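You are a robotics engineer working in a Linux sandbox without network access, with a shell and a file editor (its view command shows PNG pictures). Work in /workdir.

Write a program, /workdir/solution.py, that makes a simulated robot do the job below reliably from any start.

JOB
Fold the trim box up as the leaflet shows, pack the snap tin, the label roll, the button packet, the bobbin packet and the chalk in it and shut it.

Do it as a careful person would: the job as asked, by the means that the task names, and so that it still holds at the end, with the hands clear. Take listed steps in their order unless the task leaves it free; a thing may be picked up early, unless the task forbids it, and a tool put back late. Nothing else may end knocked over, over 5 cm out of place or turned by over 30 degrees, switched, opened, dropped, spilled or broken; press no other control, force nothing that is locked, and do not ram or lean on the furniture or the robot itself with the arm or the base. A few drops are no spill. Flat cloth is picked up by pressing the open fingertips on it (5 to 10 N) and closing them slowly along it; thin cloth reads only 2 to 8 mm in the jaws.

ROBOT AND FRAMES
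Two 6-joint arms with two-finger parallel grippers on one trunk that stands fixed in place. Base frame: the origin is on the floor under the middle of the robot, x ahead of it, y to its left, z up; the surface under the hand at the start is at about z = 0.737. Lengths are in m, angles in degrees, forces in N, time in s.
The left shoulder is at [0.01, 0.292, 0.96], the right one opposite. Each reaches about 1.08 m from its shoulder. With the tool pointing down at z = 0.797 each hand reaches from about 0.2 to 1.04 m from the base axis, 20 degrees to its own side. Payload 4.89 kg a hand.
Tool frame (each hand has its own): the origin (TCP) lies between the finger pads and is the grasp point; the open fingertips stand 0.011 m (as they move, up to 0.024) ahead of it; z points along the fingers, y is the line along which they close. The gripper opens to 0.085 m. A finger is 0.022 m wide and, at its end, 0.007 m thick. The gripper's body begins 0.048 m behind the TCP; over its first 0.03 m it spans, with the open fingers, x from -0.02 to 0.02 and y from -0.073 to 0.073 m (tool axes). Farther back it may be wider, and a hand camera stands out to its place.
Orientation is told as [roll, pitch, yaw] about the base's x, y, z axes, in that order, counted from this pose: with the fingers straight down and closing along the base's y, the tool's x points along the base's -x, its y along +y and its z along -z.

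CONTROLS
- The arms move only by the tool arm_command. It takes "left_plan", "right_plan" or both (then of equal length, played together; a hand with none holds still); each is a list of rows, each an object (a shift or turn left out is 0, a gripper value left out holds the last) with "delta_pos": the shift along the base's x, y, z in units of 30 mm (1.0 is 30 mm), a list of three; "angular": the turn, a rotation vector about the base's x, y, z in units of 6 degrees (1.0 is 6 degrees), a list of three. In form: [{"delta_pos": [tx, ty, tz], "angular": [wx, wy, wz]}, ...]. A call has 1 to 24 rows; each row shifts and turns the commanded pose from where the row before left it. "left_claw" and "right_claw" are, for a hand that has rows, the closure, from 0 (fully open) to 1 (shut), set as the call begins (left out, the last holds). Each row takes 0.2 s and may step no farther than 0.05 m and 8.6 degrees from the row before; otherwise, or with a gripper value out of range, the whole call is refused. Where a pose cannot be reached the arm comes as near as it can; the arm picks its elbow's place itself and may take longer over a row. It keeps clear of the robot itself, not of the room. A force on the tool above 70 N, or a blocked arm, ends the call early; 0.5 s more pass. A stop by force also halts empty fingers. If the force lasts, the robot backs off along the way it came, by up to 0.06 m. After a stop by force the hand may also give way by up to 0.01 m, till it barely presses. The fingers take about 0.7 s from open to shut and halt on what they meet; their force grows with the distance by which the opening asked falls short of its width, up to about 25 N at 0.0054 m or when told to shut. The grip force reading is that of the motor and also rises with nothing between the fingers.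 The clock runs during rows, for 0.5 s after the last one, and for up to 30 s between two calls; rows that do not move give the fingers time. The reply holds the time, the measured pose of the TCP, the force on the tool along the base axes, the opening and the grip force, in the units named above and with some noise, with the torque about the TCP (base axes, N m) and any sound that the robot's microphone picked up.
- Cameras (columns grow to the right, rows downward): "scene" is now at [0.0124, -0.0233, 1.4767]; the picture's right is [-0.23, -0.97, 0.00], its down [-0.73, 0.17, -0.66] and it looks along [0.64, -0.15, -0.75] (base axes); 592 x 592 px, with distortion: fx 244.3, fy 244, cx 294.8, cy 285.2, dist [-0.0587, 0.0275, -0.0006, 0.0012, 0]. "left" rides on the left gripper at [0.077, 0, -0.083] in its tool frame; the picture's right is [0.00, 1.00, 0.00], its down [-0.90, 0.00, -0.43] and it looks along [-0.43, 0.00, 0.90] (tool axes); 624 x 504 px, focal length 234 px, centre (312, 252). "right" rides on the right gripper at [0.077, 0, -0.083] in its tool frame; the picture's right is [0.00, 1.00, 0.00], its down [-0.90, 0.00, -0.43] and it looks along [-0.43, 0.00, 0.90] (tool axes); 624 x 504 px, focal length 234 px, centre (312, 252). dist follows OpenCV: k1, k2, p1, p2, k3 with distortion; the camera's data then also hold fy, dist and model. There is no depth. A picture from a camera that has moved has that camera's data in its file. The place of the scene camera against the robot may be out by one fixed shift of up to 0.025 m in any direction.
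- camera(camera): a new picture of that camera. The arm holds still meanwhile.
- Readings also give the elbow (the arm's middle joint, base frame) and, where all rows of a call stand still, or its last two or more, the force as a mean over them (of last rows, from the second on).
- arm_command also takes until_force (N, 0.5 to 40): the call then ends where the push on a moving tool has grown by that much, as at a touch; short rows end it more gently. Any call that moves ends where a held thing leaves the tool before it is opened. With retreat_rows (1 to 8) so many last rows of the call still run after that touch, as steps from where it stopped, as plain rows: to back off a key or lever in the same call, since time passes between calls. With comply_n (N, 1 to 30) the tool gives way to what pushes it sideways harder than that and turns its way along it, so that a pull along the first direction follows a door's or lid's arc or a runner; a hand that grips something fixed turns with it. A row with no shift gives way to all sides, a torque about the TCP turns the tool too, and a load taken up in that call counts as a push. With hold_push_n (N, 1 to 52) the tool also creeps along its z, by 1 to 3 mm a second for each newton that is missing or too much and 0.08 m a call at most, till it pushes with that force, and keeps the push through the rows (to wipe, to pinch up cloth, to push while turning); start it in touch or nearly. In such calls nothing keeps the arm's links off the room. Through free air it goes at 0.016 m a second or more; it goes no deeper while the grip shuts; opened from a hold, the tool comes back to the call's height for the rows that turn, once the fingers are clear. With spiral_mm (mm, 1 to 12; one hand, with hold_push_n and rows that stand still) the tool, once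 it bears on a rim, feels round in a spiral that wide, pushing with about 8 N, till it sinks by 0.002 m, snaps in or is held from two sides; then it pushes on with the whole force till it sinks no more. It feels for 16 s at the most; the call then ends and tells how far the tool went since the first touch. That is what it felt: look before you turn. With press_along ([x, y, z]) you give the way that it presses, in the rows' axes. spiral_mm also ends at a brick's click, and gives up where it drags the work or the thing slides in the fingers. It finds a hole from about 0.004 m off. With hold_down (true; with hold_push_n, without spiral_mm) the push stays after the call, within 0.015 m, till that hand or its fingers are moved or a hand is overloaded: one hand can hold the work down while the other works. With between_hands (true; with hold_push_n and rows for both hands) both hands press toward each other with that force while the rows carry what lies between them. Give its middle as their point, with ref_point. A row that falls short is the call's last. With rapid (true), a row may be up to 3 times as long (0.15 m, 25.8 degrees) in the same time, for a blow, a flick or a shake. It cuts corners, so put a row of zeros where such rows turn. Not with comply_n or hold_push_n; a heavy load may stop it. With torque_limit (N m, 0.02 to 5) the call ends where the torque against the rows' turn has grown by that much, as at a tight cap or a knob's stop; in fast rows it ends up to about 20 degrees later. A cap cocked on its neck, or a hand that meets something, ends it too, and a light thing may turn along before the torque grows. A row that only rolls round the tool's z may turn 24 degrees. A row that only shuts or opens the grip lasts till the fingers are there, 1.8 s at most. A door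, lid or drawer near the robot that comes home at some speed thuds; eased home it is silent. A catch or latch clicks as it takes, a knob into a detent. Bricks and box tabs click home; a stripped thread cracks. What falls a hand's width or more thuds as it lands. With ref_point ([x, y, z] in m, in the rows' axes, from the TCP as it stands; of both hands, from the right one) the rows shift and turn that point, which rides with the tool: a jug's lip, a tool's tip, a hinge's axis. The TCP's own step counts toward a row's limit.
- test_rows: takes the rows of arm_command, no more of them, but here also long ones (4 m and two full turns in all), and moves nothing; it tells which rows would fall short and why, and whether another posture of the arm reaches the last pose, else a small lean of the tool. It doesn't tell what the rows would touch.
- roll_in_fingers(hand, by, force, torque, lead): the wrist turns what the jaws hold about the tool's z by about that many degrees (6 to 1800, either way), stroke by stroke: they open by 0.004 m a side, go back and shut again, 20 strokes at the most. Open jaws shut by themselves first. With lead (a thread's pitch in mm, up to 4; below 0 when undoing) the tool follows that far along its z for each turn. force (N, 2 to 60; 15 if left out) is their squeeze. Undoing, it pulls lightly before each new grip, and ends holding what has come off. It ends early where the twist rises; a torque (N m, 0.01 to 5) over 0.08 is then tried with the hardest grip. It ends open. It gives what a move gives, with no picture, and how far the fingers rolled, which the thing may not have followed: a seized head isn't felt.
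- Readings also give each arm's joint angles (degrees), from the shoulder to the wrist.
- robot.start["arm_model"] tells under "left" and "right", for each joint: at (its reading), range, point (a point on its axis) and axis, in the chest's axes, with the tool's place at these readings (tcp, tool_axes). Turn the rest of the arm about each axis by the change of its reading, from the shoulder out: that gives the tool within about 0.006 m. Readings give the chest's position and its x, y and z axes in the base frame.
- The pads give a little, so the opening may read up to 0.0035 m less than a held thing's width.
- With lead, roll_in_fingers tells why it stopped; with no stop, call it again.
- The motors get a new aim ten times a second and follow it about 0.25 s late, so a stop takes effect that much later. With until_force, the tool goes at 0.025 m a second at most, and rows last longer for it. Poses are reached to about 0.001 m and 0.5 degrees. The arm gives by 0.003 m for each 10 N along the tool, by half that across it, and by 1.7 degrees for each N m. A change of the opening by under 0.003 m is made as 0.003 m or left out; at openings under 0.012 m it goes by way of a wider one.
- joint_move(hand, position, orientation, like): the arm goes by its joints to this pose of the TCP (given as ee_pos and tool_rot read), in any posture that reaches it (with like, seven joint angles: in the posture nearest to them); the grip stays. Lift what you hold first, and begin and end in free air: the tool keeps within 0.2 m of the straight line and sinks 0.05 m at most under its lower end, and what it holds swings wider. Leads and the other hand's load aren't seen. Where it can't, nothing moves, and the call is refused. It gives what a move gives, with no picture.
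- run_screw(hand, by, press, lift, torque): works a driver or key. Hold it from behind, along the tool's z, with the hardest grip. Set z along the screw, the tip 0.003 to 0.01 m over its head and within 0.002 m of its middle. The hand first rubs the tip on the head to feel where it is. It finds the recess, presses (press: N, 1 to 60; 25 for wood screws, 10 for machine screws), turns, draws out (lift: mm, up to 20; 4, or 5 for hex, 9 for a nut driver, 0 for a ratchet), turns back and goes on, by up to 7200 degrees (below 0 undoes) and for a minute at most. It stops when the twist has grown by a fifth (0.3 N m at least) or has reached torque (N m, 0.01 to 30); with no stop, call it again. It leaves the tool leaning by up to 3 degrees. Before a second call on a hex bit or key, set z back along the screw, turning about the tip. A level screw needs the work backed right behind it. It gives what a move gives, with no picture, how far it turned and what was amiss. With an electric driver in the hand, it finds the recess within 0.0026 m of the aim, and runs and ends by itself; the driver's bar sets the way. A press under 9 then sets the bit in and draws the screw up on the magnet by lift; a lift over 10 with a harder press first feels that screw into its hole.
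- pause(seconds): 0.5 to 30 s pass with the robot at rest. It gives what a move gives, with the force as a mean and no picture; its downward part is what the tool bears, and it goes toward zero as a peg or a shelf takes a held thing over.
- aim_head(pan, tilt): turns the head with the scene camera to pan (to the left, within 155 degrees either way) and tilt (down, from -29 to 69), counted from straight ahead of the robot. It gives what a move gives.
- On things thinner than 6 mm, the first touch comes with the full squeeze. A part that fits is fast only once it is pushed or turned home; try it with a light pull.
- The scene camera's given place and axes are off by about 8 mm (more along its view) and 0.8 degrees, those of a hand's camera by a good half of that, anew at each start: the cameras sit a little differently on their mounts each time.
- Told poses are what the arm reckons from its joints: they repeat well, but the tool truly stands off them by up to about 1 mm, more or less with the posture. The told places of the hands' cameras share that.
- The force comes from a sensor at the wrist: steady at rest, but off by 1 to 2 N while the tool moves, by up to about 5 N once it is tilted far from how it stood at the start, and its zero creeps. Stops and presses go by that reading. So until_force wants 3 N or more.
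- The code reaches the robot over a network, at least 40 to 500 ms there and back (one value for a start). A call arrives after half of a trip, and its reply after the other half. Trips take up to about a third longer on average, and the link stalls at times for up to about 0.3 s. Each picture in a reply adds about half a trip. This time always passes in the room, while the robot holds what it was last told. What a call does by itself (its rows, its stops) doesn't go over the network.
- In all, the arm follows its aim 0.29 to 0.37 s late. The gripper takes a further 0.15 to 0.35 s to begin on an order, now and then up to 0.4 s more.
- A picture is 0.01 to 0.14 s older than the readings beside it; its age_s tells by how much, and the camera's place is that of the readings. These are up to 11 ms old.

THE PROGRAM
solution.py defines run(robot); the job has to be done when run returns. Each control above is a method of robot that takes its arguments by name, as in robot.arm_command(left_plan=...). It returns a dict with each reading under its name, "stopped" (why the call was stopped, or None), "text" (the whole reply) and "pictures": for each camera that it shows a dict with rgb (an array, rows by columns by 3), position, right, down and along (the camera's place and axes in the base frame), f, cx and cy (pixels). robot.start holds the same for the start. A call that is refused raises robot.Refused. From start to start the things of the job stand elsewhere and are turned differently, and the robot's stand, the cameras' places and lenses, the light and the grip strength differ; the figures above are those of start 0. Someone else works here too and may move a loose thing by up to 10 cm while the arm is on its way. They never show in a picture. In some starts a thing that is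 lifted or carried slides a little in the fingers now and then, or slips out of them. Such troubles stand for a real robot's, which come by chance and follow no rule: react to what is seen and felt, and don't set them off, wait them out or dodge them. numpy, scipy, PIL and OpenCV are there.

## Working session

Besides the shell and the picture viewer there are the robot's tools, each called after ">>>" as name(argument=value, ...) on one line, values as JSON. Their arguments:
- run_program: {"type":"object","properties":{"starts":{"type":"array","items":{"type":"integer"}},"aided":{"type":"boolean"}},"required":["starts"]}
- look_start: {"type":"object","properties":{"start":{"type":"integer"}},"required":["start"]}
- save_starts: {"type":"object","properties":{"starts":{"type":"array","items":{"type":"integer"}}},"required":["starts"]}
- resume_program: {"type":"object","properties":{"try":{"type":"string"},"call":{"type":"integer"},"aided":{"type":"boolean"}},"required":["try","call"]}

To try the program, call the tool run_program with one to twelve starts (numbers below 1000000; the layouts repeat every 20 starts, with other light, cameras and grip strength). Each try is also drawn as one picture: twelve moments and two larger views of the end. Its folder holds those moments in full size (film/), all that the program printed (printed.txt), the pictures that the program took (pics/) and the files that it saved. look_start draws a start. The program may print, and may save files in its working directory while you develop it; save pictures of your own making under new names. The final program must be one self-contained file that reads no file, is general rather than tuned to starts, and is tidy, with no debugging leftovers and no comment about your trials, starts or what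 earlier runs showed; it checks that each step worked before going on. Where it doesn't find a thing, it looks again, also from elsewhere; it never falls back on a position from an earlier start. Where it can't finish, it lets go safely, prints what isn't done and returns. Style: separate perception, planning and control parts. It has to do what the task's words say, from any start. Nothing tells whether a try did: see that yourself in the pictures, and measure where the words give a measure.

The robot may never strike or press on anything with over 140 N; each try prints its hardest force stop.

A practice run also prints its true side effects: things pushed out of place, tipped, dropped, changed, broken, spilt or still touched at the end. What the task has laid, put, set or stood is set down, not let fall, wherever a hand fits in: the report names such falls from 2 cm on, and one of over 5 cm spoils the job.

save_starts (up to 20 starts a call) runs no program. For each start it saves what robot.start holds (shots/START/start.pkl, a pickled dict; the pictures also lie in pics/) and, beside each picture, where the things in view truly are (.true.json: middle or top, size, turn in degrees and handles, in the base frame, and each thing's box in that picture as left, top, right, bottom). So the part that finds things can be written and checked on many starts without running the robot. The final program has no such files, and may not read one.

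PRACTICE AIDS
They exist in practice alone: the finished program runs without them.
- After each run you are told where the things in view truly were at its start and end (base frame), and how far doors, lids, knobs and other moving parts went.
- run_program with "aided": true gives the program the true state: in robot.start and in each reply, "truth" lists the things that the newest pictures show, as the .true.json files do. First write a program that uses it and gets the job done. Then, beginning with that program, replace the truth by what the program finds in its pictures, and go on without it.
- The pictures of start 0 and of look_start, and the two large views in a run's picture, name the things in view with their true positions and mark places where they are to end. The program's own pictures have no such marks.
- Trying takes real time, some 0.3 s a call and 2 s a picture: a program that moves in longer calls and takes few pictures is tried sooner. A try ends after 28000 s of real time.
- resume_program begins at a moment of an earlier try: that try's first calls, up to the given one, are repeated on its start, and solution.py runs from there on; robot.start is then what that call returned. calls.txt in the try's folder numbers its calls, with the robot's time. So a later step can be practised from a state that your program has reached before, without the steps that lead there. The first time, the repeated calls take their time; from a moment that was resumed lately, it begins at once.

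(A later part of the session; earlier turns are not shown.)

```bash
cd /workdir && cat src/1_base.py src/1b_models.py src/2_see.py
```

```text
"""Fold the trim box, pack the five things into it and shut it.

Lengths are in mm, angles in degrees and forces in N. The box frame lies on the table under the
middle of the box's base: x runs across the box away from the robot, y from the front wall to the
lid. The parts of the file are: geometry, models, perception, planning, control, skills, the job.
"""
from collections import namedtuple

import cv2
import numpy as np
from scipy import ndimage
from scipy.spatial.transform import Rotation


# ======================================================================================= geometry

X, Y, Z = np.eye(3)


def vec(*values):
    return np.array(values, float)


def sind(angle):
    return np.sin(np.radians(angle))


def cosd(angle):
    return np.cos(np.radians(angle))


def norm(vectors):
    return np.linalg.norm(vectors, axis=-1)


def wrap(angle, period=360):
    return (angle + period / 2) % period - period / 2


def turn(rotvec):
    """The rotation matrix of a rotation vector in degrees."""
    return cv2.Rodrigues(np.radians(rotvec))[0]


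def turn_between(start, end):
    return Rotation.from_matrix(end @ start.T).as_rotvec(degrees=True)


def tool(spin=0.0, lean=0.0):
    """Tool axes with the fingers down, spun about the vertical and then leant about x."""
    return turn(lean * X) @ turn(spin * Z) @ np.diag([-1.0, 1.0, -1.0])


def spin_of(axes):
    return np.degrees(np.arctan2(-axes[1, 0] - axes[0, 1], axes[1, 1] - axes[0, 0]))


class Frame:
    """A frame on the table. It is mirrored where needed to keep x pointing away from the robot."""

    def __init__(self, origin, yaw=0.0):
        self.origin = np.array(origin, float)
        self.side = 1 if cosd(yaw) >= 0 else -1
        self.axes = turn(yaw * Z) @ np.diag([self.side, 1.0, 1.0])
        self.mirror = np.diag([1.0, self.side, 1.0])

    def to_base(self, points):
        return self.origin + points @ self.axes.T

    def from_base(self, points):
        return (points - self.origin) @ self.axes

    def pose_to_base(self, point, axes):
        return self.to_base(point), self.axes @ axes @ self.mirror

    def pose_from_base(self, point, axes):
        return self.from_base(point), self.axes.T @ axes @ self.mirror


# ========================================================================================= models

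OPEN = 85.0            # the gripper's widest opening
FINGER = 11.0          # half a finger's width
CARD = 3.0             # the card's thickness; the creases run in its middle plane
HALF_WIDTH = 91.5      # half the base, across and along the box
HALF_LENGTH = 86.5
WALL = 48.0            # each panel's length from its crease
WALL_TOP = 7.0
INNER_WALL = 44.5
LID = 163.1
FLAP = 39.4
WING = 39.5
EAR_ROOT = 83.0        # |y| of the ears' creases
WING_ROOT = 87.0       # |x| of the wings' creases
RIM = WALL + CARD      # the height of the folded box

Panel = namedtuple("Panel", "parent crease outward outline")


def blank_panels():
    """The flat blank: each panel's parent, a point on its crease, its direction and its outline."""
    def across(*half):
        return list(half) + [(-x, y) for x, y in reversed(half)]

    wide, long = HALF_WIDTH, HALF_LENGTH
    wall, rim = long + WALL, wide + WALL
    top, lid = wall + WALL_TOP, wall + LID
    inner = top + INNER_WALL
    panels = {
        "base": Panel(None, None, None, across((wide, -long), (wide, long))),
        "front": Panel("base", -long * Y, -Y, across((wide, -wall), (wide, -long))),
        "top": Panel("front", -wall * Y, -Y, across((88.5, -top), (88.5, -wall))),
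        "inner": Panel("top", -top * Y, -Y, across((35, -inner), (35, -inner - 3), (67, -inner - 3),
                                                   (67, -inner), (86.5, -inner), (88.5, -top))),
        "back": Panel("base", long * Y, Y, across((wide, long), (wide, wall))),
        "lid": Panel("back", wall * Y, Y, across((WING_ROOT, wall), (WING_ROOT, lid))),
        "flap": Panel("lid", lid * Y, Y, across((82, lid), (70, lid + FLAP))),
    }
    for side, name in ((-1, "near"), (1, "far")):
        def beside(*outline):
            return [(side * x, y) for x, y in outline[::side]]

        panels[f"{name} side"] = Panel("base", side * wide * X, side * X, beside(
            (wide, -EAR_ROOT), (rim, -EAR_ROOT), (rim, EAR_ROOT), (wide, EAR_ROOT)))
        panels[f"{name} front ear"] = Panel(f"{name} side", -EAR_ROOT * Y, -Y, beside(
            (94, -EAR_ROOT), (94, -142), (127, -142), (137, -122), (137, -EAR_ROOT)))
        panels[f"{name} back ear"] = Panel(f"{name} side", EAR_ROOT * Y, Y, beside(
            (94, EAR_ROOT), (137, EAR_ROOT), (137, 119), (127, 139), (94, 139)))
        panels[f"{name} wing"] = Panel("lid", side * WING_ROOT * X, side * X, beside(
            (WING_ROOT, 137), (101, 146), (114, 160), (126.5, 183), (126.5, 275), (WING_ROOT, 291)))
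    return panels


PANELS = blank_panels()
CREASES = [name for name in PANELS if name != "base"]

Kind = namedtuple("Kind", "name length width height round colour")

KINDS = [
    Kind("snap tin", 52, 52, 19, True, "navy"),
    Kind("label roll", 50, 50, 20, True, "white"),
    Kind("button packet", 60, 42, 20, False, "red"),
    Kind("bobbin packet", 70, 30, 21, False, "green"),
    Kind("chalk", 55, 48, 17, False, "yellow"),
]
TIN_PRINT = 0.8        # the share of the tin's diameter that is printed navy


class Thing(namedtuple("Thing", "kind place yaw")):
    """A thing to pack; `place` is the middle of its underside in the base frame."""

    def surface(self):
        """Points on its top and around its sides."""
        rim = rim_of(self.kind)[0] @ turn(self.yaw * Z).T
        top = self.kind.height * Z
        return self.place + np.vstack([rim + top / 3, rim + top, rim / 2 + top])


def rim_of(kind):
    """Points round the foot of a thing that lies along x, and their outward normals."""
    if kind.round:
        angles = np.arange(0, 360, 9)
        normals = np.stack([cosd(angles), sind(angles), 0 * angles], 1)
        return normals * kind.width / 2, normals
    normals = np.repeat([X, Y, -X, -Y], 10, axis=0)
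    along = np.cross(Z, normals) * np.tile(np.linspace(-0.95, 0.95, 10), 4)[:, None]
    return (normals + along) * (kind.length / 2, kind.width / 2, 0), normals


def finger_reach(opening):
    """How far the fingertips stand ahead of the TCP."""
    return np.sqrt(57.5 ** 2 - (opening / 2 - 5.5) ** 2) - 33.0


class Arm:
    """An arm's kinematics: how far it can reach and how it gives under load."""

    def __init__(self, model, chest):
        self.joints = [index for index, axis in enumerate(model["axis"]) if np.any(axis)]
        self.angles = np.array(model["at"])[self.joints]
        self.points = (np.array(model["point"])[self.joints] + chest) * 1000
        self.axes = np.array(model["axis"])[self.joints]
        self.tcp = (np.array(model["tcp"]) + chest) * 1000
        self.along = np.array(model["tool_axes"][2])
        across = self.axes[1]
        links = np.diff(self.points, axis=0)
        self.span = norm(np.cross(links[1:3], across)).sum()
        self.offset = (self.points[5] - self.points[0]) @ across
        self.wrist, self.hand = norm(np.cross(links[4], self.along)), (self.tcp - self.points[4]) @ self.along

    def slack(self, tip, axes):
        """How much farther than this fingertip pose the arm could stretch."""
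        centre = tip - axes[:, 2] * (self.hand + finger_reach(OPEN / 2)) - self.points[0]
        pan = np.arctan2(centre[1], centre[0]) - np.arcsin(self.offset / norm(centre[:2]))
        ahead = vec(np.cos(pan), np.sin(pan), 0)
        link = vec(-axes[2, 2], axes[:, 2] @ ahead)
        return self.span - norm(vec(centre @ ahead, centre[2]) - self.wrist * link / norm(link))

    def compliance(self, angles):
        """The fingertips' shift for each newton, as a matrix in the base frame."""
        rotation, shift, points, axes = np.eye(3), np.zeros(3), [], []
        for angle, point, axis in zip(angles[self.joints] - self.angles, self.points, self.axes):
            points.append(rotation @ point + shift)
            axes.append(rotation @ axis)
            rotation = rotation @ turn(angle * axis)
            shift = points[-1] - rotation @ point
        along = rotation @ self.along
        levers = np.cross(axes, rotation @ self.tcp + shift + finger_reach(0) * along - points) / 1000
        return (0.284 * levers[:3].T @ levers[:3] + 0.857 * levers[3:].T @ levers[3:]
                + 0.194 * np.eye(3) + 0.114 * np.outer(along, along))


# ===================================================================================== perception

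# Ranges of warmth log(R/B), greenness log(G/sqrt(RB)) and log brightness, counted from the table's.
COLOURS = {
    "table": ((-0.17, 0.19), (-0.075, 0.075), (-0.9, 0.6)),
    "card": ((0.47, 1.35), (-0.15, 0.17), (-1.6, 1.0)),
    "navy": ((-1.0, 0.02), (-0.35, -0.055), (-1.8, -0.05)),
    "white": ((0.18, 0.47), (-0.1, 0.06), (-0.55, 1.2)),
    "red": ((0.6, 2.5), (-1.2, -0.28), (-1.8, 0.4)),
    "green": ((-0.6, 0.6), (0.24, 1.2), (-1.8, 0.4)),
    "yellow": ((0.7, 3.5), (0.17, 1.5), (-1.6, 0.6)),
}
CELL = 5.0
GRID = np.stack(np.meshgrid(np.arange(250, 1350, CELL), np.arange(-850, 850, CELL), indexing="ij"), -1)


def grid_index(points):
    """Fractional row and column of points on the table's grid."""
    return (points[..., :2] - GRID[0, 0]) / CELL


def fill(shape, polygons):
    mask = np.zeros(shape, np.float32)
    for polygon in polygons:
        cv2.fillPoly(mask, [np.round(polygon.clip(-9999, 9999) * 16).astype(np.int32)], 1, shift=4)
    return mask


def sample(image, pixels):
    pixels = pixels.astype(np.float32)
    return cv2.remap(image, pixels[..., 0], pixels[..., 1], cv2.INTER_LINEAR)


class View:
    """One picture with its camera. `mount` is the camera's shift and turn from its told place."""

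    def __init__(self, picture, mount):
        self.rgb, self.mount = picture["rgb"].astype(np.float32), mount
        self.told_eye = np.array(picture["position"]) * 1000
        self.told_axes = np.array([picture[key] for key in ("right", "down", "along")])
        self.focal = vec(picture["f"], picture.get("fy", picture["f"]))
        self.centre = vec(picture["cx"], picture["cy"]) - 0.5
        self.lens = picture.get("dist", np.zeros(5))
        red, green, blue = np.log(cv2.GaussianBlur(self.rgb, (0, 0), 0.7) + 8).transpose(2, 0, 1)
        tones = np.stack([red - blue, green - (red + blue) / 2, (red + green + blue) / 3], -1)
        tones -= self.table_tones(tones)
        self.masks = {colour: (cv2.inRange(tones, *zip(*ranges)) > 0).astype(np.float32)
                      for colour, ranges in COLOURS.items()}

    def table_tones(self, tones):
        """The table's colour in this picture: that of the bluish pixels in front of the robot."""
        patch = GRID[50:150, 70:270]
        seen = sample(tones, self.project(np.insert(patch, 2, 740, axis=-1))).reshape(-1, 3)
        seen = seen[(seen[:, 0] < -0.1) & (seen[:, 0] > -0.6) & (abs(seen[:, 1]) < 0.15) & (seen[:, 2] > 4)]
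        return np.median(seen, axis=0) if len(seen) > 30 else vec(-0.29, 0.04, 4.8)

    @property
    def eye(self):
        return self.told_eye + self.mount[:3] @ self.told_axes

    def project(self, points):
        local = (points - self.eye) @ (turn(self.mount[3:]) @ self.told_axes).T
        x, y = np.moveaxis(local[..., :2] / np.maximum(local[..., 2:], 1), -1, 0)
        k1, k2, p1, p2, k3 = self.lens
        r = x * x + y * y
        radial = 1 + r * (k1 + r * (k2 + r * k3)) + 2 * (p1 * y + p2 * x)
        return np.stack([x * radial + p2 * r, y * radial + p1 * r], -1) * self.focal + self.centre

    def onto_plane(self, points, z):
        """Where the rays through these points meet the level z."""
        rays = points - self.eye
        return self.eye + rays * (z - self.eye[2]) / np.minimum(rays[..., 2:], -1)

    def from_above(self, image, z):
        """An image of this view, redrawn on the table's grid at the level z."""
        return sample(image, self.project(np.insert(GRID, 2, z, axis=-1)))


class Box(dict):
    """What is believed of the box: x, y, z and yaw of its base, and the angle of each crease."""

    @classmethod
    def flat(cls, x, y, z, yaw):
        return cls(dict.fromkeys(CREASES, 0.0), x=x, y=y, z=z, yaw=yaw)

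    @property
    def frame(self):
        return Frame((self["x"], self["y"], self["z"]), self["yaw"])

    def placings(self):
        """For each panel, the rotation and shift from the flat blank to the base frame."""
        frame = self.frame
        placed = {"base": (frame.axes, frame.origin)}
        for name in CREASES:
            panel = PANELS[name]
            rotation, shift = placed[panel.parent]
            crease = panel.crease + CARD / 2 * Z
            folded = rotation @ turn(self[name] * vec(panel.outward[1], -panel.outward[0], 0))
            placed[name] = folded, shift + (rotation - folded) @ crease
        return [np.array(part) for part in zip(*placed.values())]

    def place(self, panels, points):
        """Points of the flat blank, each on the panel with the given number, in the base frame."""
        rotations, shifts = self.placings()
        return np.einsum("nij,nj->ni", rotations[panels], points) + shifts[panels]

    def faces(self):
        """All faces of the card, its cut edges included, in the base frame."""
        for panel, rotation, shift in zip(PANELS.values(), *self.placings()):
            under, over = (np.insert(vec(*panel.outline), 2, z, axis=1) @ rotation.T + shift for z in (0, CARD))
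            yield from (under, over)
            yield from np.stack([under, over, np.roll(over, 1, 0), np.roll(under, 1, 0)], 1)


def outline_points(spacing=5.0):
    """Points along the panels' outlines: the panel's number, the point and the outline's direction."""
    found = []
    for number, panel in enumerate(PANELS.values()):
        corners = np.insert(vec(*panel.outline), 2, 0, axis=1)
        for start, end in zip(corners, np.roll(corners, -1, 0)):
            length = norm(end - start)
            along = (end - start) / length
            found += [(number, start + along * at, along) for at in np.arange(3, length - 2, spacing)]
    return [np.array(part) for part in zip(*found)]


OUTLINE = outline_points()
Edges = namedtuple("Edges", "panels points pixels normals")


def expected_edges(view, box):
    """The points of the card's outline that should lie on its silhouette in this view."""
    panels, points, along = OUTLINE
    under, over, ahead = (view.project(box.place(panels, points + shift)) for shift in (0, CARD * Z, along))
    normals = (ahead - under)[:, ::-1] * (1, -1) / (norm(ahead - under)[:, None] + 1e-9)
    drawn = fill(view.rgb.shape[:2], map(view.project, box.faces()))
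    found = []
    for outward in (normals, -normals):
        upper = ((over - under) * outward).sum(1, keepdims=True) > 0
        pixels = np.where(upper, over, under)
        clear = sample(1 - drawn, pixels[:, None] + outward[:, None] * vec(2, 4, 6)[:, None]).min(1) > 0.7
        found.append([part[clear] for part in (panels, points + upper * CARD * Z, pixels, outward)])
    return Edges(*map(np.concatenate, zip(*found)))


def seen_edges(view, box, reach):
    """Match the expected silhouette with card-to-table edges up to `reach` pixels away."""
    edges = expected_edges(view, box)
    if not len(edges.panels):
        return edges

    def profile(image, offsets):
        return sample(image, edges.pixels[:, None] + edges.normals[:, None] * offsets[..., None])

    offsets = np.arange(-reach - 5, reach + 5.0)
    table, card = profile(view.masks["table"], offsets), profile(view.masks["card"], offsets)
    at = np.arange(5, len(offsets) - 4)
    score = (table[:, at + 1] * table[:, at + 2] * table[:, at + 4] * (1 - table[:, at - 1])
             * np.max([card[:, at - depth] for depth in (2, 3, 5)], axis=0))
    best = np.argmax((score > 0.5) * (2 - abs(offsets[at]) / reach), axis=1)
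    found = score[np.arange(len(best)), best] > 0.5
    offset, window = offsets[at][best], np.linspace(-2.25, 2.25, 10)
    for _ in range(2):
        colours = profile(view.rgb, offset[:, None] + window)
        contrast = norm(colours - colours[:, -1:])
        covered = (contrast / (contrast[:, :3].mean(1, keepdims=True) + 1e-6)).clip(0, 1)
        offset = offset + 5 * (covered.mean(1) - 0.5)
    pixels = edges.pixels + edges.normals * offset[:, None]
    return Edges(edges.panels[found], edges.points[found], pixels[found], edges.normals[found])


Fit = namedtuple("Fit", "box doubt matched clash")


def fit_box(views, box, doubts, mounts=(), reaches=(14, 6, 3)):
    """Fit the box's silhouette to the views.

    `doubts` tells which of its values may change, and by about how much; `mounts` lists the camera
    mounts that are fitted along, each with its doubts. The result tells the doubts that remain,
    how many edge points were matched, and the share of them that the pictures contradict.
    """
    box = Box(box)
    unknowns = [(box, key) for key in doubts] + [(mount, index) for mount, _ in mounts for index in range(6)]
    scale = np.concatenate([list(doubts.values())] + [doubt for _, doubt in mounts])
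    prior = np.concatenate([[box[key] for key in doubts], np.zeros(6 * len(mounts))])

    def errors(values):
        for (owner, key), value in zip(unknowns, values):
            owner[key] = value
        return np.concatenate([
            ((view.project(box.place(edges.panels, edges.points)) - edges.pixels) * edges.normals).sum(1)
            for view, edges in zip(views, matches)])

    values = vec(*[owner[key] for owner, key in unknowns])
    for reach in reaches:
        matches = [seen_edges(view, box, reach) for view in views]
        shifted = np.array([errors(values + 0.01 * unit) for unit in np.eye(len(values))])
        error = errors(values)
        slopes = (shifted - error) / 0.01
        for spread in (reach, reach / 2, reach / 4, reach / 4):
            weighted = slopes / (1 + (error / spread) ** 2) ** 2 / 4
            normal = weighted @ slopes.T + np.diag(scale ** -2.0)
            values = values - np.linalg.solve(normal, weighted @ error + (values - prior) / scale ** 2)
            error = errors(values)
    doubt = dict(zip(doubts, np.sqrt(np.diag(np.linalg.inv(normal)))))
    return Fit(box, doubt, int((abs(error) < 1.5).sum()), max(clash(view, box) for view in views))


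def clash(view, box, names=PANELS):
    """The share of the silhouette with table just inside it or card just outside it."""
    edges = expected_edges(view, box)
    chosen = np.isin(edges.panels, [list(PANELS).index(name) for name in names])
    if not chosen.any():
        return 0.0
    probes = edges.pixels[chosen, None] + edges.normals[chosen, None] * vec(-3.5, 3.5)[:, None]
    drawn = fill(view.rgb.shape[:2], map(view.project, box.faces()))
    table, card, drawn = (sample(mask, probes) > 0.5 for mask in (view.masks["table"], view.masks["card"], drawn))
    wrong = (table[:, 0] & drawn[:, 0]) | card[:, 1]
    return wrong.sum() / (wrong.sum() + (card[:, 0] & table[:, 1]).sum() + 3)


def search_box(view, box, turns):
    """The box's rough place anywhere on the table, trying it turned by each of `turns`."""
    seen = view.from_above(view.masks["card"] - view.masks["table"], box["z"])
    half, best = 80, (-np.inf, None)
    for angle in turns:
        tried = Box(box, yaw=box["yaw"] + angle)
        faces = ((view.onto_plane(face, box["z"]) - tried.frame.origin)[:, 1::-1] / CELL + half
                 for face in tried.faces())
        inside = cv2.erode(fill((2 * half + 1,) * 2, faces), np.ones((3, 3)))
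        score = cv2.filter2D(seen, -1, 2 * inside - cv2.dilate(inside, np.ones((9, 9))),
                             borderType=cv2.BORDER_CONSTANT)
        if score.max() > best[0]:
            tried["x"], tried["y"] = GRID[np.unravel_index(score.argmax(), score.shape)]
            best = score.max(), tried
    return best[1]
```

```bash
cd /workdir && cat src/2b_see.py src/2c_see.py src/3_plan.py
```

```text
def find_thing(view, kind, level, near=None, within=150):
    """The thing of this kind that lies at the given level, or None if the view does not show it."""
    mask = view.masks[kind.colour]
    if kind.colour != "white":
        mask = ndimage.binary_fill_holes(mask).astype(np.float32)
    mask = cv2.GaussianBlur(mask, (0, 0), 0.8)
    own, ground = (view.from_above(image, level + kind.height)
                   for image in (mask, view.masks["table"] + view.masks["card"]))
    blobs = ndimage.gaussian_filter(own, 18 / CELL) * ndimage.gaussian_filter(ground, 60 / CELL) ** 2
    if near is not None:
        blobs[norm(GRID - near[:2]) > within] = 0
    peaks = (blobs == ndimage.maximum_filter(blobs, 7)) & (blobs > 0.02)
    starts = GRID[peaks][np.argsort(-blobs[peaks])[:16]]
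    things = [fit_thing(view, mask, kind, vec(*start, level)) for start in starts]
    scores = [likeness(view, thing) for thing in things]
    DEV['scores'] = sorted([round(float(score), 2) for score in scores])[::-1][:2]  #DEV
    return things[np.argmax(scores)] if max(scores, default=0) > 0.5 else None


def silhouette(view, kind, places, yaw):
    """Points on the outline of a thing's colour, for each of the places, and their normals."""
    rim, normals = (part @ turn(yaw * Z).T for part in rim_of(kind))
    if kind.colour == "navy":
        return places[:, None] + rim * TIN_PRINT + kind.height * Z, normals
    foot = places[:, None] + rim
    hidden = ((view.eye - foot) * normals).sum(-1, keepdims=True) < 0
    return foot + hidden * kind.height * Z, normals


def fit_thing(view, mask, kind, place):
    """Shift and turn a thing's silhouette till its colour lies inside it and not around it."""
    depths = vec(-6, -3.5, -1.2, 1.2, 3.5, 6) * (1 + norm(place - view.eye) / 2000)
    yaw, steps = 0.0, np.arange(-2, 3)
    for shift, turns in ((7, np.arange(0, 180, 15)), (4, 8 * steps), (1.5, 3 * steps), (0.5, steps)):
        places = place + shift * np.array([(x, y, 0) for x in steps for y in steps])
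        yaws = [0.0] if kind.round else yaw + turns
        scores = []
        for angle in yaws:
            points, normals = silhouette(view, kind, places, angle)
            probes = points[:, :, None] + normals[:, None] * depths[:, None]
            seen = sample(mask, view.project(probes.reshape(-1, len(depths), 3)))
            scores.append((seen @ -np.sign(depths)).reshape(len(places), -1).sum(1))
        best = np.unravel_index(np.argmax(scores), np.shape(scores))
        yaw, place = yaws[best[0]], places[best[1]]
    return Thing(kind, place, yaw)


def likeness(view, thing):
    """From 0 to 1: does the thing's colour show on its top, with table or card all round it?"""
    def share(points, *colours):
        return sum(sample(view.masks[colour], view.project(points[None])).mean() for colour in colours)

    kind = thing.kind
    (outline,), normals = silhouette(view, kind, thing.place[None], thing.yaw)
    around = outline + 11 * normals
    top, rim = thing.place + kind.height * Z, rim_of(kind)[0] @ turn(thing.yaw * Z).T
    if kind.colour == "white":
        on_top = share(top + 0.8 * rim, "white") ** 2 * min(1, 2 * share(top + 0.2 * rim, "card"))
    else:
        on_top = min(1, 1.4 * share(top + (0.55 if kind.round else 0.75) * rim, kind.colour))
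    return on_top * max(0, 1 - 3 * share(around, kind.colour)) * min(1, 2 * share(around, "table", "card"))


class Table:
    """The table top as one view shows it: how far each place is from its edge and from clutter."""

    CLUTTER_HEIGHT = 270

    def __init__(self, view, box, things):
        z = box["z"]
        known = list(box.faces()) + [thing.surface() for thing in things]
        known = [cv2.convexHull(grid_index(view.onto_plane(points, z))[:, ::-1].astype(np.float32))
                 for points in known]
        free = (view.from_above(view.masks["table"], z) > 0.5) | ndimage.binary_dilation(
            fill(GRID.shape[:2], known), iterations=3)
        parts, _ = ndimage.label(ndimage.binary_opening(ndimage.binary_closing(free, iterations=3), iterations=6))
        free = parts == np.argmax(np.bincount(parts.ravel())[1:]) + 1
        top = fill(free.shape, [cv2.convexHull(np.argwhere(free)[:, ::-1].astype(np.float32))]) > 0
        in_front = np.maximum.accumulate(top[::-1])[::-1] & ~top
        clutter = ndimage.binary_opening(~(free | in_front), iterations=2)
        self.to_edge = ndimage.distance_transform_edt(top, CELL) - ndimage.distance_transform_edt(~top, CELL)
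        self.to_clutter = ndimage.distance_transform_edt(~clutter, CELL)
        depth = ndimage.distance_transform_edt(clutter, CELL)
        self.clutter = np.vstack([np.insert(GRID[abs(depth - CELL - height / 6) < 0.6 * CELL][::2], 2, z + height, 1)
                                  for height in range(10, self.CLUTTER_HEIGHT, 25)])

    def edge_gap(self, points):
        return ndimage.map_coordinates(self.to_edge, grid_index(points).T, order=1, mode="nearest").T

    def clutter_gap(self, points):
        return ndimage.map_coordinates(self.to_clutter, grid_index(points).T, order=1, mode="nearest").T


def search_angles(views, box, names):
    """The box with these creases set so that it covers the most card and the least table."""
    def agreement(tried):
        faces = list(tried.faces())
        covered = sum((fill(view.rgb.shape[:2], map(view.project, faces))
                       * (view.masks["card"] - view.masks["table"])).sum() for view in views)
        return covered - sum(abs(tried[name] - box[name]) for name in names)

    best = max([box, *[Box(box, **dict.fromkeys(names, angle)) for angle in (0, 25, 50, 90)]], key=agreement)
    for name in list(names) * 2:
        best = max([best, *[Box(best, **{name: angle}) for angle in range(0, 111, 10)]], key=agreement)
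    return best


def ear_angle(view, box, name):
    """An ear's angle from the dark and light flutes along its top edge; None if they do not show."""
    outline = vec(*PANELS[name].outline)
    x = outline[np.argmax(abs(outline[:, 0])), 0]
    edge = PANELS[name].crease + np.arange(8, 40)[:, None] * PANELS[name].outward + vec(x, 0, CARD / 2)
    panels = np.full(len(edge), list(PANELS).index(name))
    angles = np.arange(-45, 110.0)
    pixels = np.array([view.project(Box(box, **{name: angle}).place(panels, edge)) for angle in angles])
    light = np.log(view.rgb.mean(-1) + 8)
    flutes = np.max([np.median(abs(np.diff(sample(light, pixels + (u, v)))), axis=1)
                     for u in (-1, 0, 1) for v in (-1, 0, 1)], axis=0)
    return float(angles[np.argmax(flutes)]) if flutes.max() > 5 * np.median(flutes) else None


# ======================================================================================= planning

FROM_FRONT, FROM_LID = 90, -90     # spins that put the hand's camera on that side of the box
GRIP_HEIGHT = 5.0                  # of the fingertips above a thing's underside
BLANK_MIDDLE, BLANK_HALF = vec(0, 74), vec(139.5, 263)

# Each thing's x, y and spin in the box; packed in this order, the fingers have room at every place.
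SLOTS = dict(zip(KINDS, [(-5, 50, 71), (-55, 22, 8), (-36, -39, 90), (45, 7, 0), (32, -42, 90)]))

# The poses of the job that are hardest to reach for the hand at the front and the hand at the lid.
FAR_POSES = (
    [(vec(104, -30, 0), tool(FROM_FRONT)), (vec(127, -120, 13), tool(0, 30)), (vec(45, 50, 120), tool())],
    [(vec(127, 245, 20), tool(FROM_LID)), (vec(127, 120, 13), tool(0, -30)), (vec(45, -45, 120), tool()),
     (vec(0, 150, 215), tool(0, 37))],
)


class Grasp(namedtuple("Grasp", "hand tip axes width")):
    """A fingertip pose in the base frame at which a hand holds a thing across the given width."""

    def hover(self):
        return self.tip - 105 * self.axes[:, 2], self.axes

    def slack(self):
        return min(self.hand.arm.slack(self.tip + lift * Z, self.axes) for lift in (0, 105))


def rectangle_gap(points, middle, half):
    beyond = abs(points[..., :2] - middle) - half
    return norm(np.maximum(beyond, 0)) + np.minimum(beyond.max(-1), 0)


def blank_gap(box, points):
    """How far points lie outside the rectangle round the flat blank."""
    return rectangle_gap(box.frame.from_base(points), BLANK_MIDDLE, BLANK_HALF)


def gripper_gap(points, tip, axes, opening):
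    """The least distance from the points to the gripper; negative where one lies inside it."""
    x, y, z = ((points - tip) @ axes).T
    half = opening / 2
    ahead = np.interp(-z, (45, 55, 85, 100, 145, 165), (FINGER, 20, 39, 98, 98, 45))
    behind = np.interp(-z, (45, 55, 85, 95, 155, 165), (FINGER, 20, 39, 58, 58, 45))
    aside = np.interp(-z, (0, 6, 45, 80, 105, 125), (half + 7, half + 12, half + 30, 76, 76, 45))
    return np.max([x - ahead, -x - behind, abs(y) - aside, z], axis=0).min(initial=99)


def load_gap(points, tip, axes, kind):
    """The least distance from the points to a thing held by its width."""
    local = (points - tip) @ axes
    half = vec(kind.length, kind.width) / 2
    beside = norm(local[:, :2]) - half[0] if kind.round else rectangle_gap(local, 0, half)
    return np.maximum(beside, tip[2] - GRIP_HEIGHT - points[:, 2]).min(initial=99)


def box_points(box):
    """Points on the raised parts of the box."""
    panels, points, _ = OUTLINE
    lid = vec(*[(x, HALF_LENGTH + WALL + y, 0) for x in range(-75, 76, 25) for y in range(10, 160, 15)])
    points = np.vstack([points, lid]) + CARD / 2 * Z
    points = box.place(np.r_[panels, np.full(len(lid), list(PANELS).index("lid"))], points)
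    return points[points[:, 2] > box["z"] + 12]


def work_room(box, arms, table):
    """The arms' spare reach, and the blank's distance from the table's edge and from clutter."""
    frame = box.frame
    reach = min(arm.slack(*frame.pose_to_base(*pose)) for arm, poses in zip(arms, FAR_POSES) for pose in poses)
    outline = frame.to_base(vec(*[(x, y, 0) for x in (-140, 140) for y in range(-140, 300, 60)]))
    return vec(reach, table.edge_gap(outline).min(), table.clutter_gap(outline).min())


def workable(box, arms, table):
    return (work_room(box, arms, table) > (18, 12, 52)).all() and abs(wrap(box["yaw"], 180)) < 14


def free_of_work(points, box, goal):
    """By how much things lying at the points stay clear of the box's way and of the folding."""
    gap = blank_gap(goal, points) - 68
    for part in np.linspace(0, 0.8, 5):
        between = Box(box, **{key: box[key] + part * (goal[key] - box[key]) for key in ("x", "y", "yaw")})
        gap = np.minimum(gap, blank_gap(between, points) - 42)
    return gap


def choose_work_pose(box, things, arms, table):
    """Where the box should lie for folding: within reach, with room, and with little to shift."""
    square = box["yaw"] - wrap(box["yaw"], 180)
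    places = vec(*[thing.place for thing in things]).reshape(-1, 3)

    def cost(goal):
        lack = np.maximum((60, 55, 95) - work_room(goal, arms, table), 0)
        return ((lack ** 2).sum() / 12 + 12 * (free_of_work(places, box, goal) < 0).sum()
                + 2 * abs(goal["yaw"] - square) + 0.1 * norm(goal.frame.origin - box.frame.origin))

    return min((Box(box, x=x, y=y, yaw=square + yaw) for x in range(560, 790, 12)
                for y in range(-100, 101, 25) for yaw in (-8, -4, 0, 4, 8)), key=cost)


def grasps_of(thing, hands, leans):
    """All reachable grasps of a thing, leaning about the closing line by each of `leans`."""
    kind = thing.kind
    for spin in range(-120, 121, 15) if kind.round else wrap(thing.yaw + np.arange(0, 360, 90)):
        width = kind.width if abs(wrap(spin - thing.yaw, 180)) < 45 else kind.length
        for hand in hands:
            for lean in leans:
                grasp = Grasp(hand, thing.place + (GRIP_HEIGHT + 5 * abs(sind(lean))) * Z,
                              tool(spin) @ turn(lean * Y), width)
                if abs(spin) < 126 and grasp.slack() > 8:
                    yield grasp


def choose_grasp(grasps, obstacles):
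    """The grasp with enough room and the least lean and stretch, and the room that it has."""
    def rated(grasp):
        gap = gripper_gap(obstacles, grasp.tip, grasp.axes, min(grasp.width + 20, OPEN))
        lean = np.degrees(np.arccos(min(-grasp.axes[2, 2], 1)))
        return (4 * min(gap, 15) + min(grasp.slack(), 200) / 10 - lean - grasp.width / 3
                - abs(spin_of(grasp.axes)) / 20), grasp, gap

    return max(map(rated, grasps), key=lambda option: option[0], default=(0, None, -np.inf))[1:]


def choose_spot(grasp, others, box, goal, table):
    """The grasp shifted to the nearest roomy place on the table that is out of the way."""
    spots = np.insert(GRID[::3, ::3].reshape(-1, 2), 2, grasp.tip[2], axis=1)
    room = np.min([free_of_work(spots, box, goal) - 15, table.edge_gap(spots) - 100,
                   table.clutter_gap(spots) - 110, 850 - norm((spots - grasp.hand.arm.points[0])[:, :2]),
                   *[norm(spots - other.place) - 110 for other in others]], axis=0)
    return grasp._replace(tip=spots[np.argmin(norm(spots - grasp.tip) - 12 * np.minimum(room, 0))])


def choose_slot(kind, grasp, box, packed):
    """The grasp shifted to the thing's place in the box, or to other room there if that is taken."""
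    frame, (x, y, spin) = box.frame, SLOTS[kind]
    obstacles = np.vstack([box_points(box), *[thing.surface() for thing in packed]])

    def rated(place, angle):
        tip, axes = frame.pose_to_base(place, tool(angle))
        slot = grasp._replace(tip=tip, axes=axes)
        if abs(spin_of(axes)) > 125 or slot.slack() < 5:
            return -np.inf, slot
        gap = min(gripper_gap(obstacles, tip, axes, kind.width) + 1, load_gap(obstacles, tip, axes, kind), 5)
        return (gap - min(norm(place[:2] - (x, y)) / 3 + abs(wrap(angle - spin, 180)) / 10, 4)
                - abs(spin_of(axes) - spin_of(grasp.axes)) / 500), slot

    def best(places, z, angles):
        return max((rated(vec(*place, z), angle) for place in places for angle in angles),
                   key=lambda option: option[0])

    floor = CARD + GRIP_HEIGHT
    anywhere = [(u, v) for u in range(-60, 61, 8) for v in range(-54, 59, 8)]
    nearby = [(x + u, y + v) for u in range(-4, 5, 2) for v in range(-4, 5, 2)]
    for option in ((nearby, floor, (spin, spin + 180)), (anywhere, floor, range(-90, 91, 45)),
                   (anywhere, floor + 24, (-90, 0, 90))):
        rating, slot = best(*option)
        if rating > -4:
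            return slot
    return None


def choose_route(arm, start, goal, obstacles, frame, table, load=None):
    """Waypoints from one fingertip pose to above another, as low as is safe and over the table."""
    (x0, y0, _), (x1, y1, _) = frame.from_base(start[0]), frame.from_base(goal[0])
    detours = [[], [(min(x0, x1, 100), y0), (min(x0, x1, 100), y1)]]
    if load:
        detours += [[(x0, y), (lane, y), (lane, y1)] for lane in (-160, 205) for y in (y0, max(y0, 360))]
    routes = []
    for lift in (38, 70, 130, 200, 270) if load else (90, 170, 270):
        level = frame.origin[2] + lift
        first, last = ((vec(*tip[:2], max(tip[2], level)), axes) for tip, axes in (start, goal))
        for detour in detours:
            middle = [(frame.to_base(vec(*via, lift)), start[1]) for via in detour]
            if len(detour) == 3:
                middle[1:] = [frame.pose_to_base(vec(*via, lift), tool()) for via in detour[1:]]
            way = unwound([first, *middle, last])
            length = norm(np.diff([tip for tip, _ in way], axis=0)).sum()
            routes.append((lift + length / 10 + (200 if min(table.edge_gap(vec(
                *[tip for tip, _ in way]))) < 5 and load else 0), way))

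    def gap(way):
        opening = load.width if load else OPEN
        return min(min(gripper_gap(obstacles, *pose, opening), arm.slack(*pose) + 7,
                       load_gap(obstacles, *pose, load) if load else 99) for pose in poses_along(way))

    ways = [way for _, way in sorted(routes, key=lambda route: route[0])]
    return next((way for way in ways if gap(way) > 7), None) or max(ways, key=gap)


def unwound(way):
    """The way with halts added so that the wrist spins through its middle, not past its stop."""
    result = way[:1]
    for (tip, axes), (next_tip, next_axes) in zip(way, way[1:]):
        if abs(spin_of(axes) - spin_of(next_axes)) > 150:
            result.append(((tip + next_tip) / 2, tool((spin_of(axes) + spin_of(next_axes)) / 2)))
        result.append((next_tip, next_axes))
    return result


def poses_along(way):
    for (tip, axes), (next_tip, next_axes) in zip(way, way[1:]):
        rotvec = turn_between(axes, next_axes)
        for part in np.linspace(0, 1, 2 + int(max(norm(next_tip - tip) / 25, norm(rotvec) / 15))):
            yield tip + part * (next_tip - tip), turn(part * rotvec) @ axes
```

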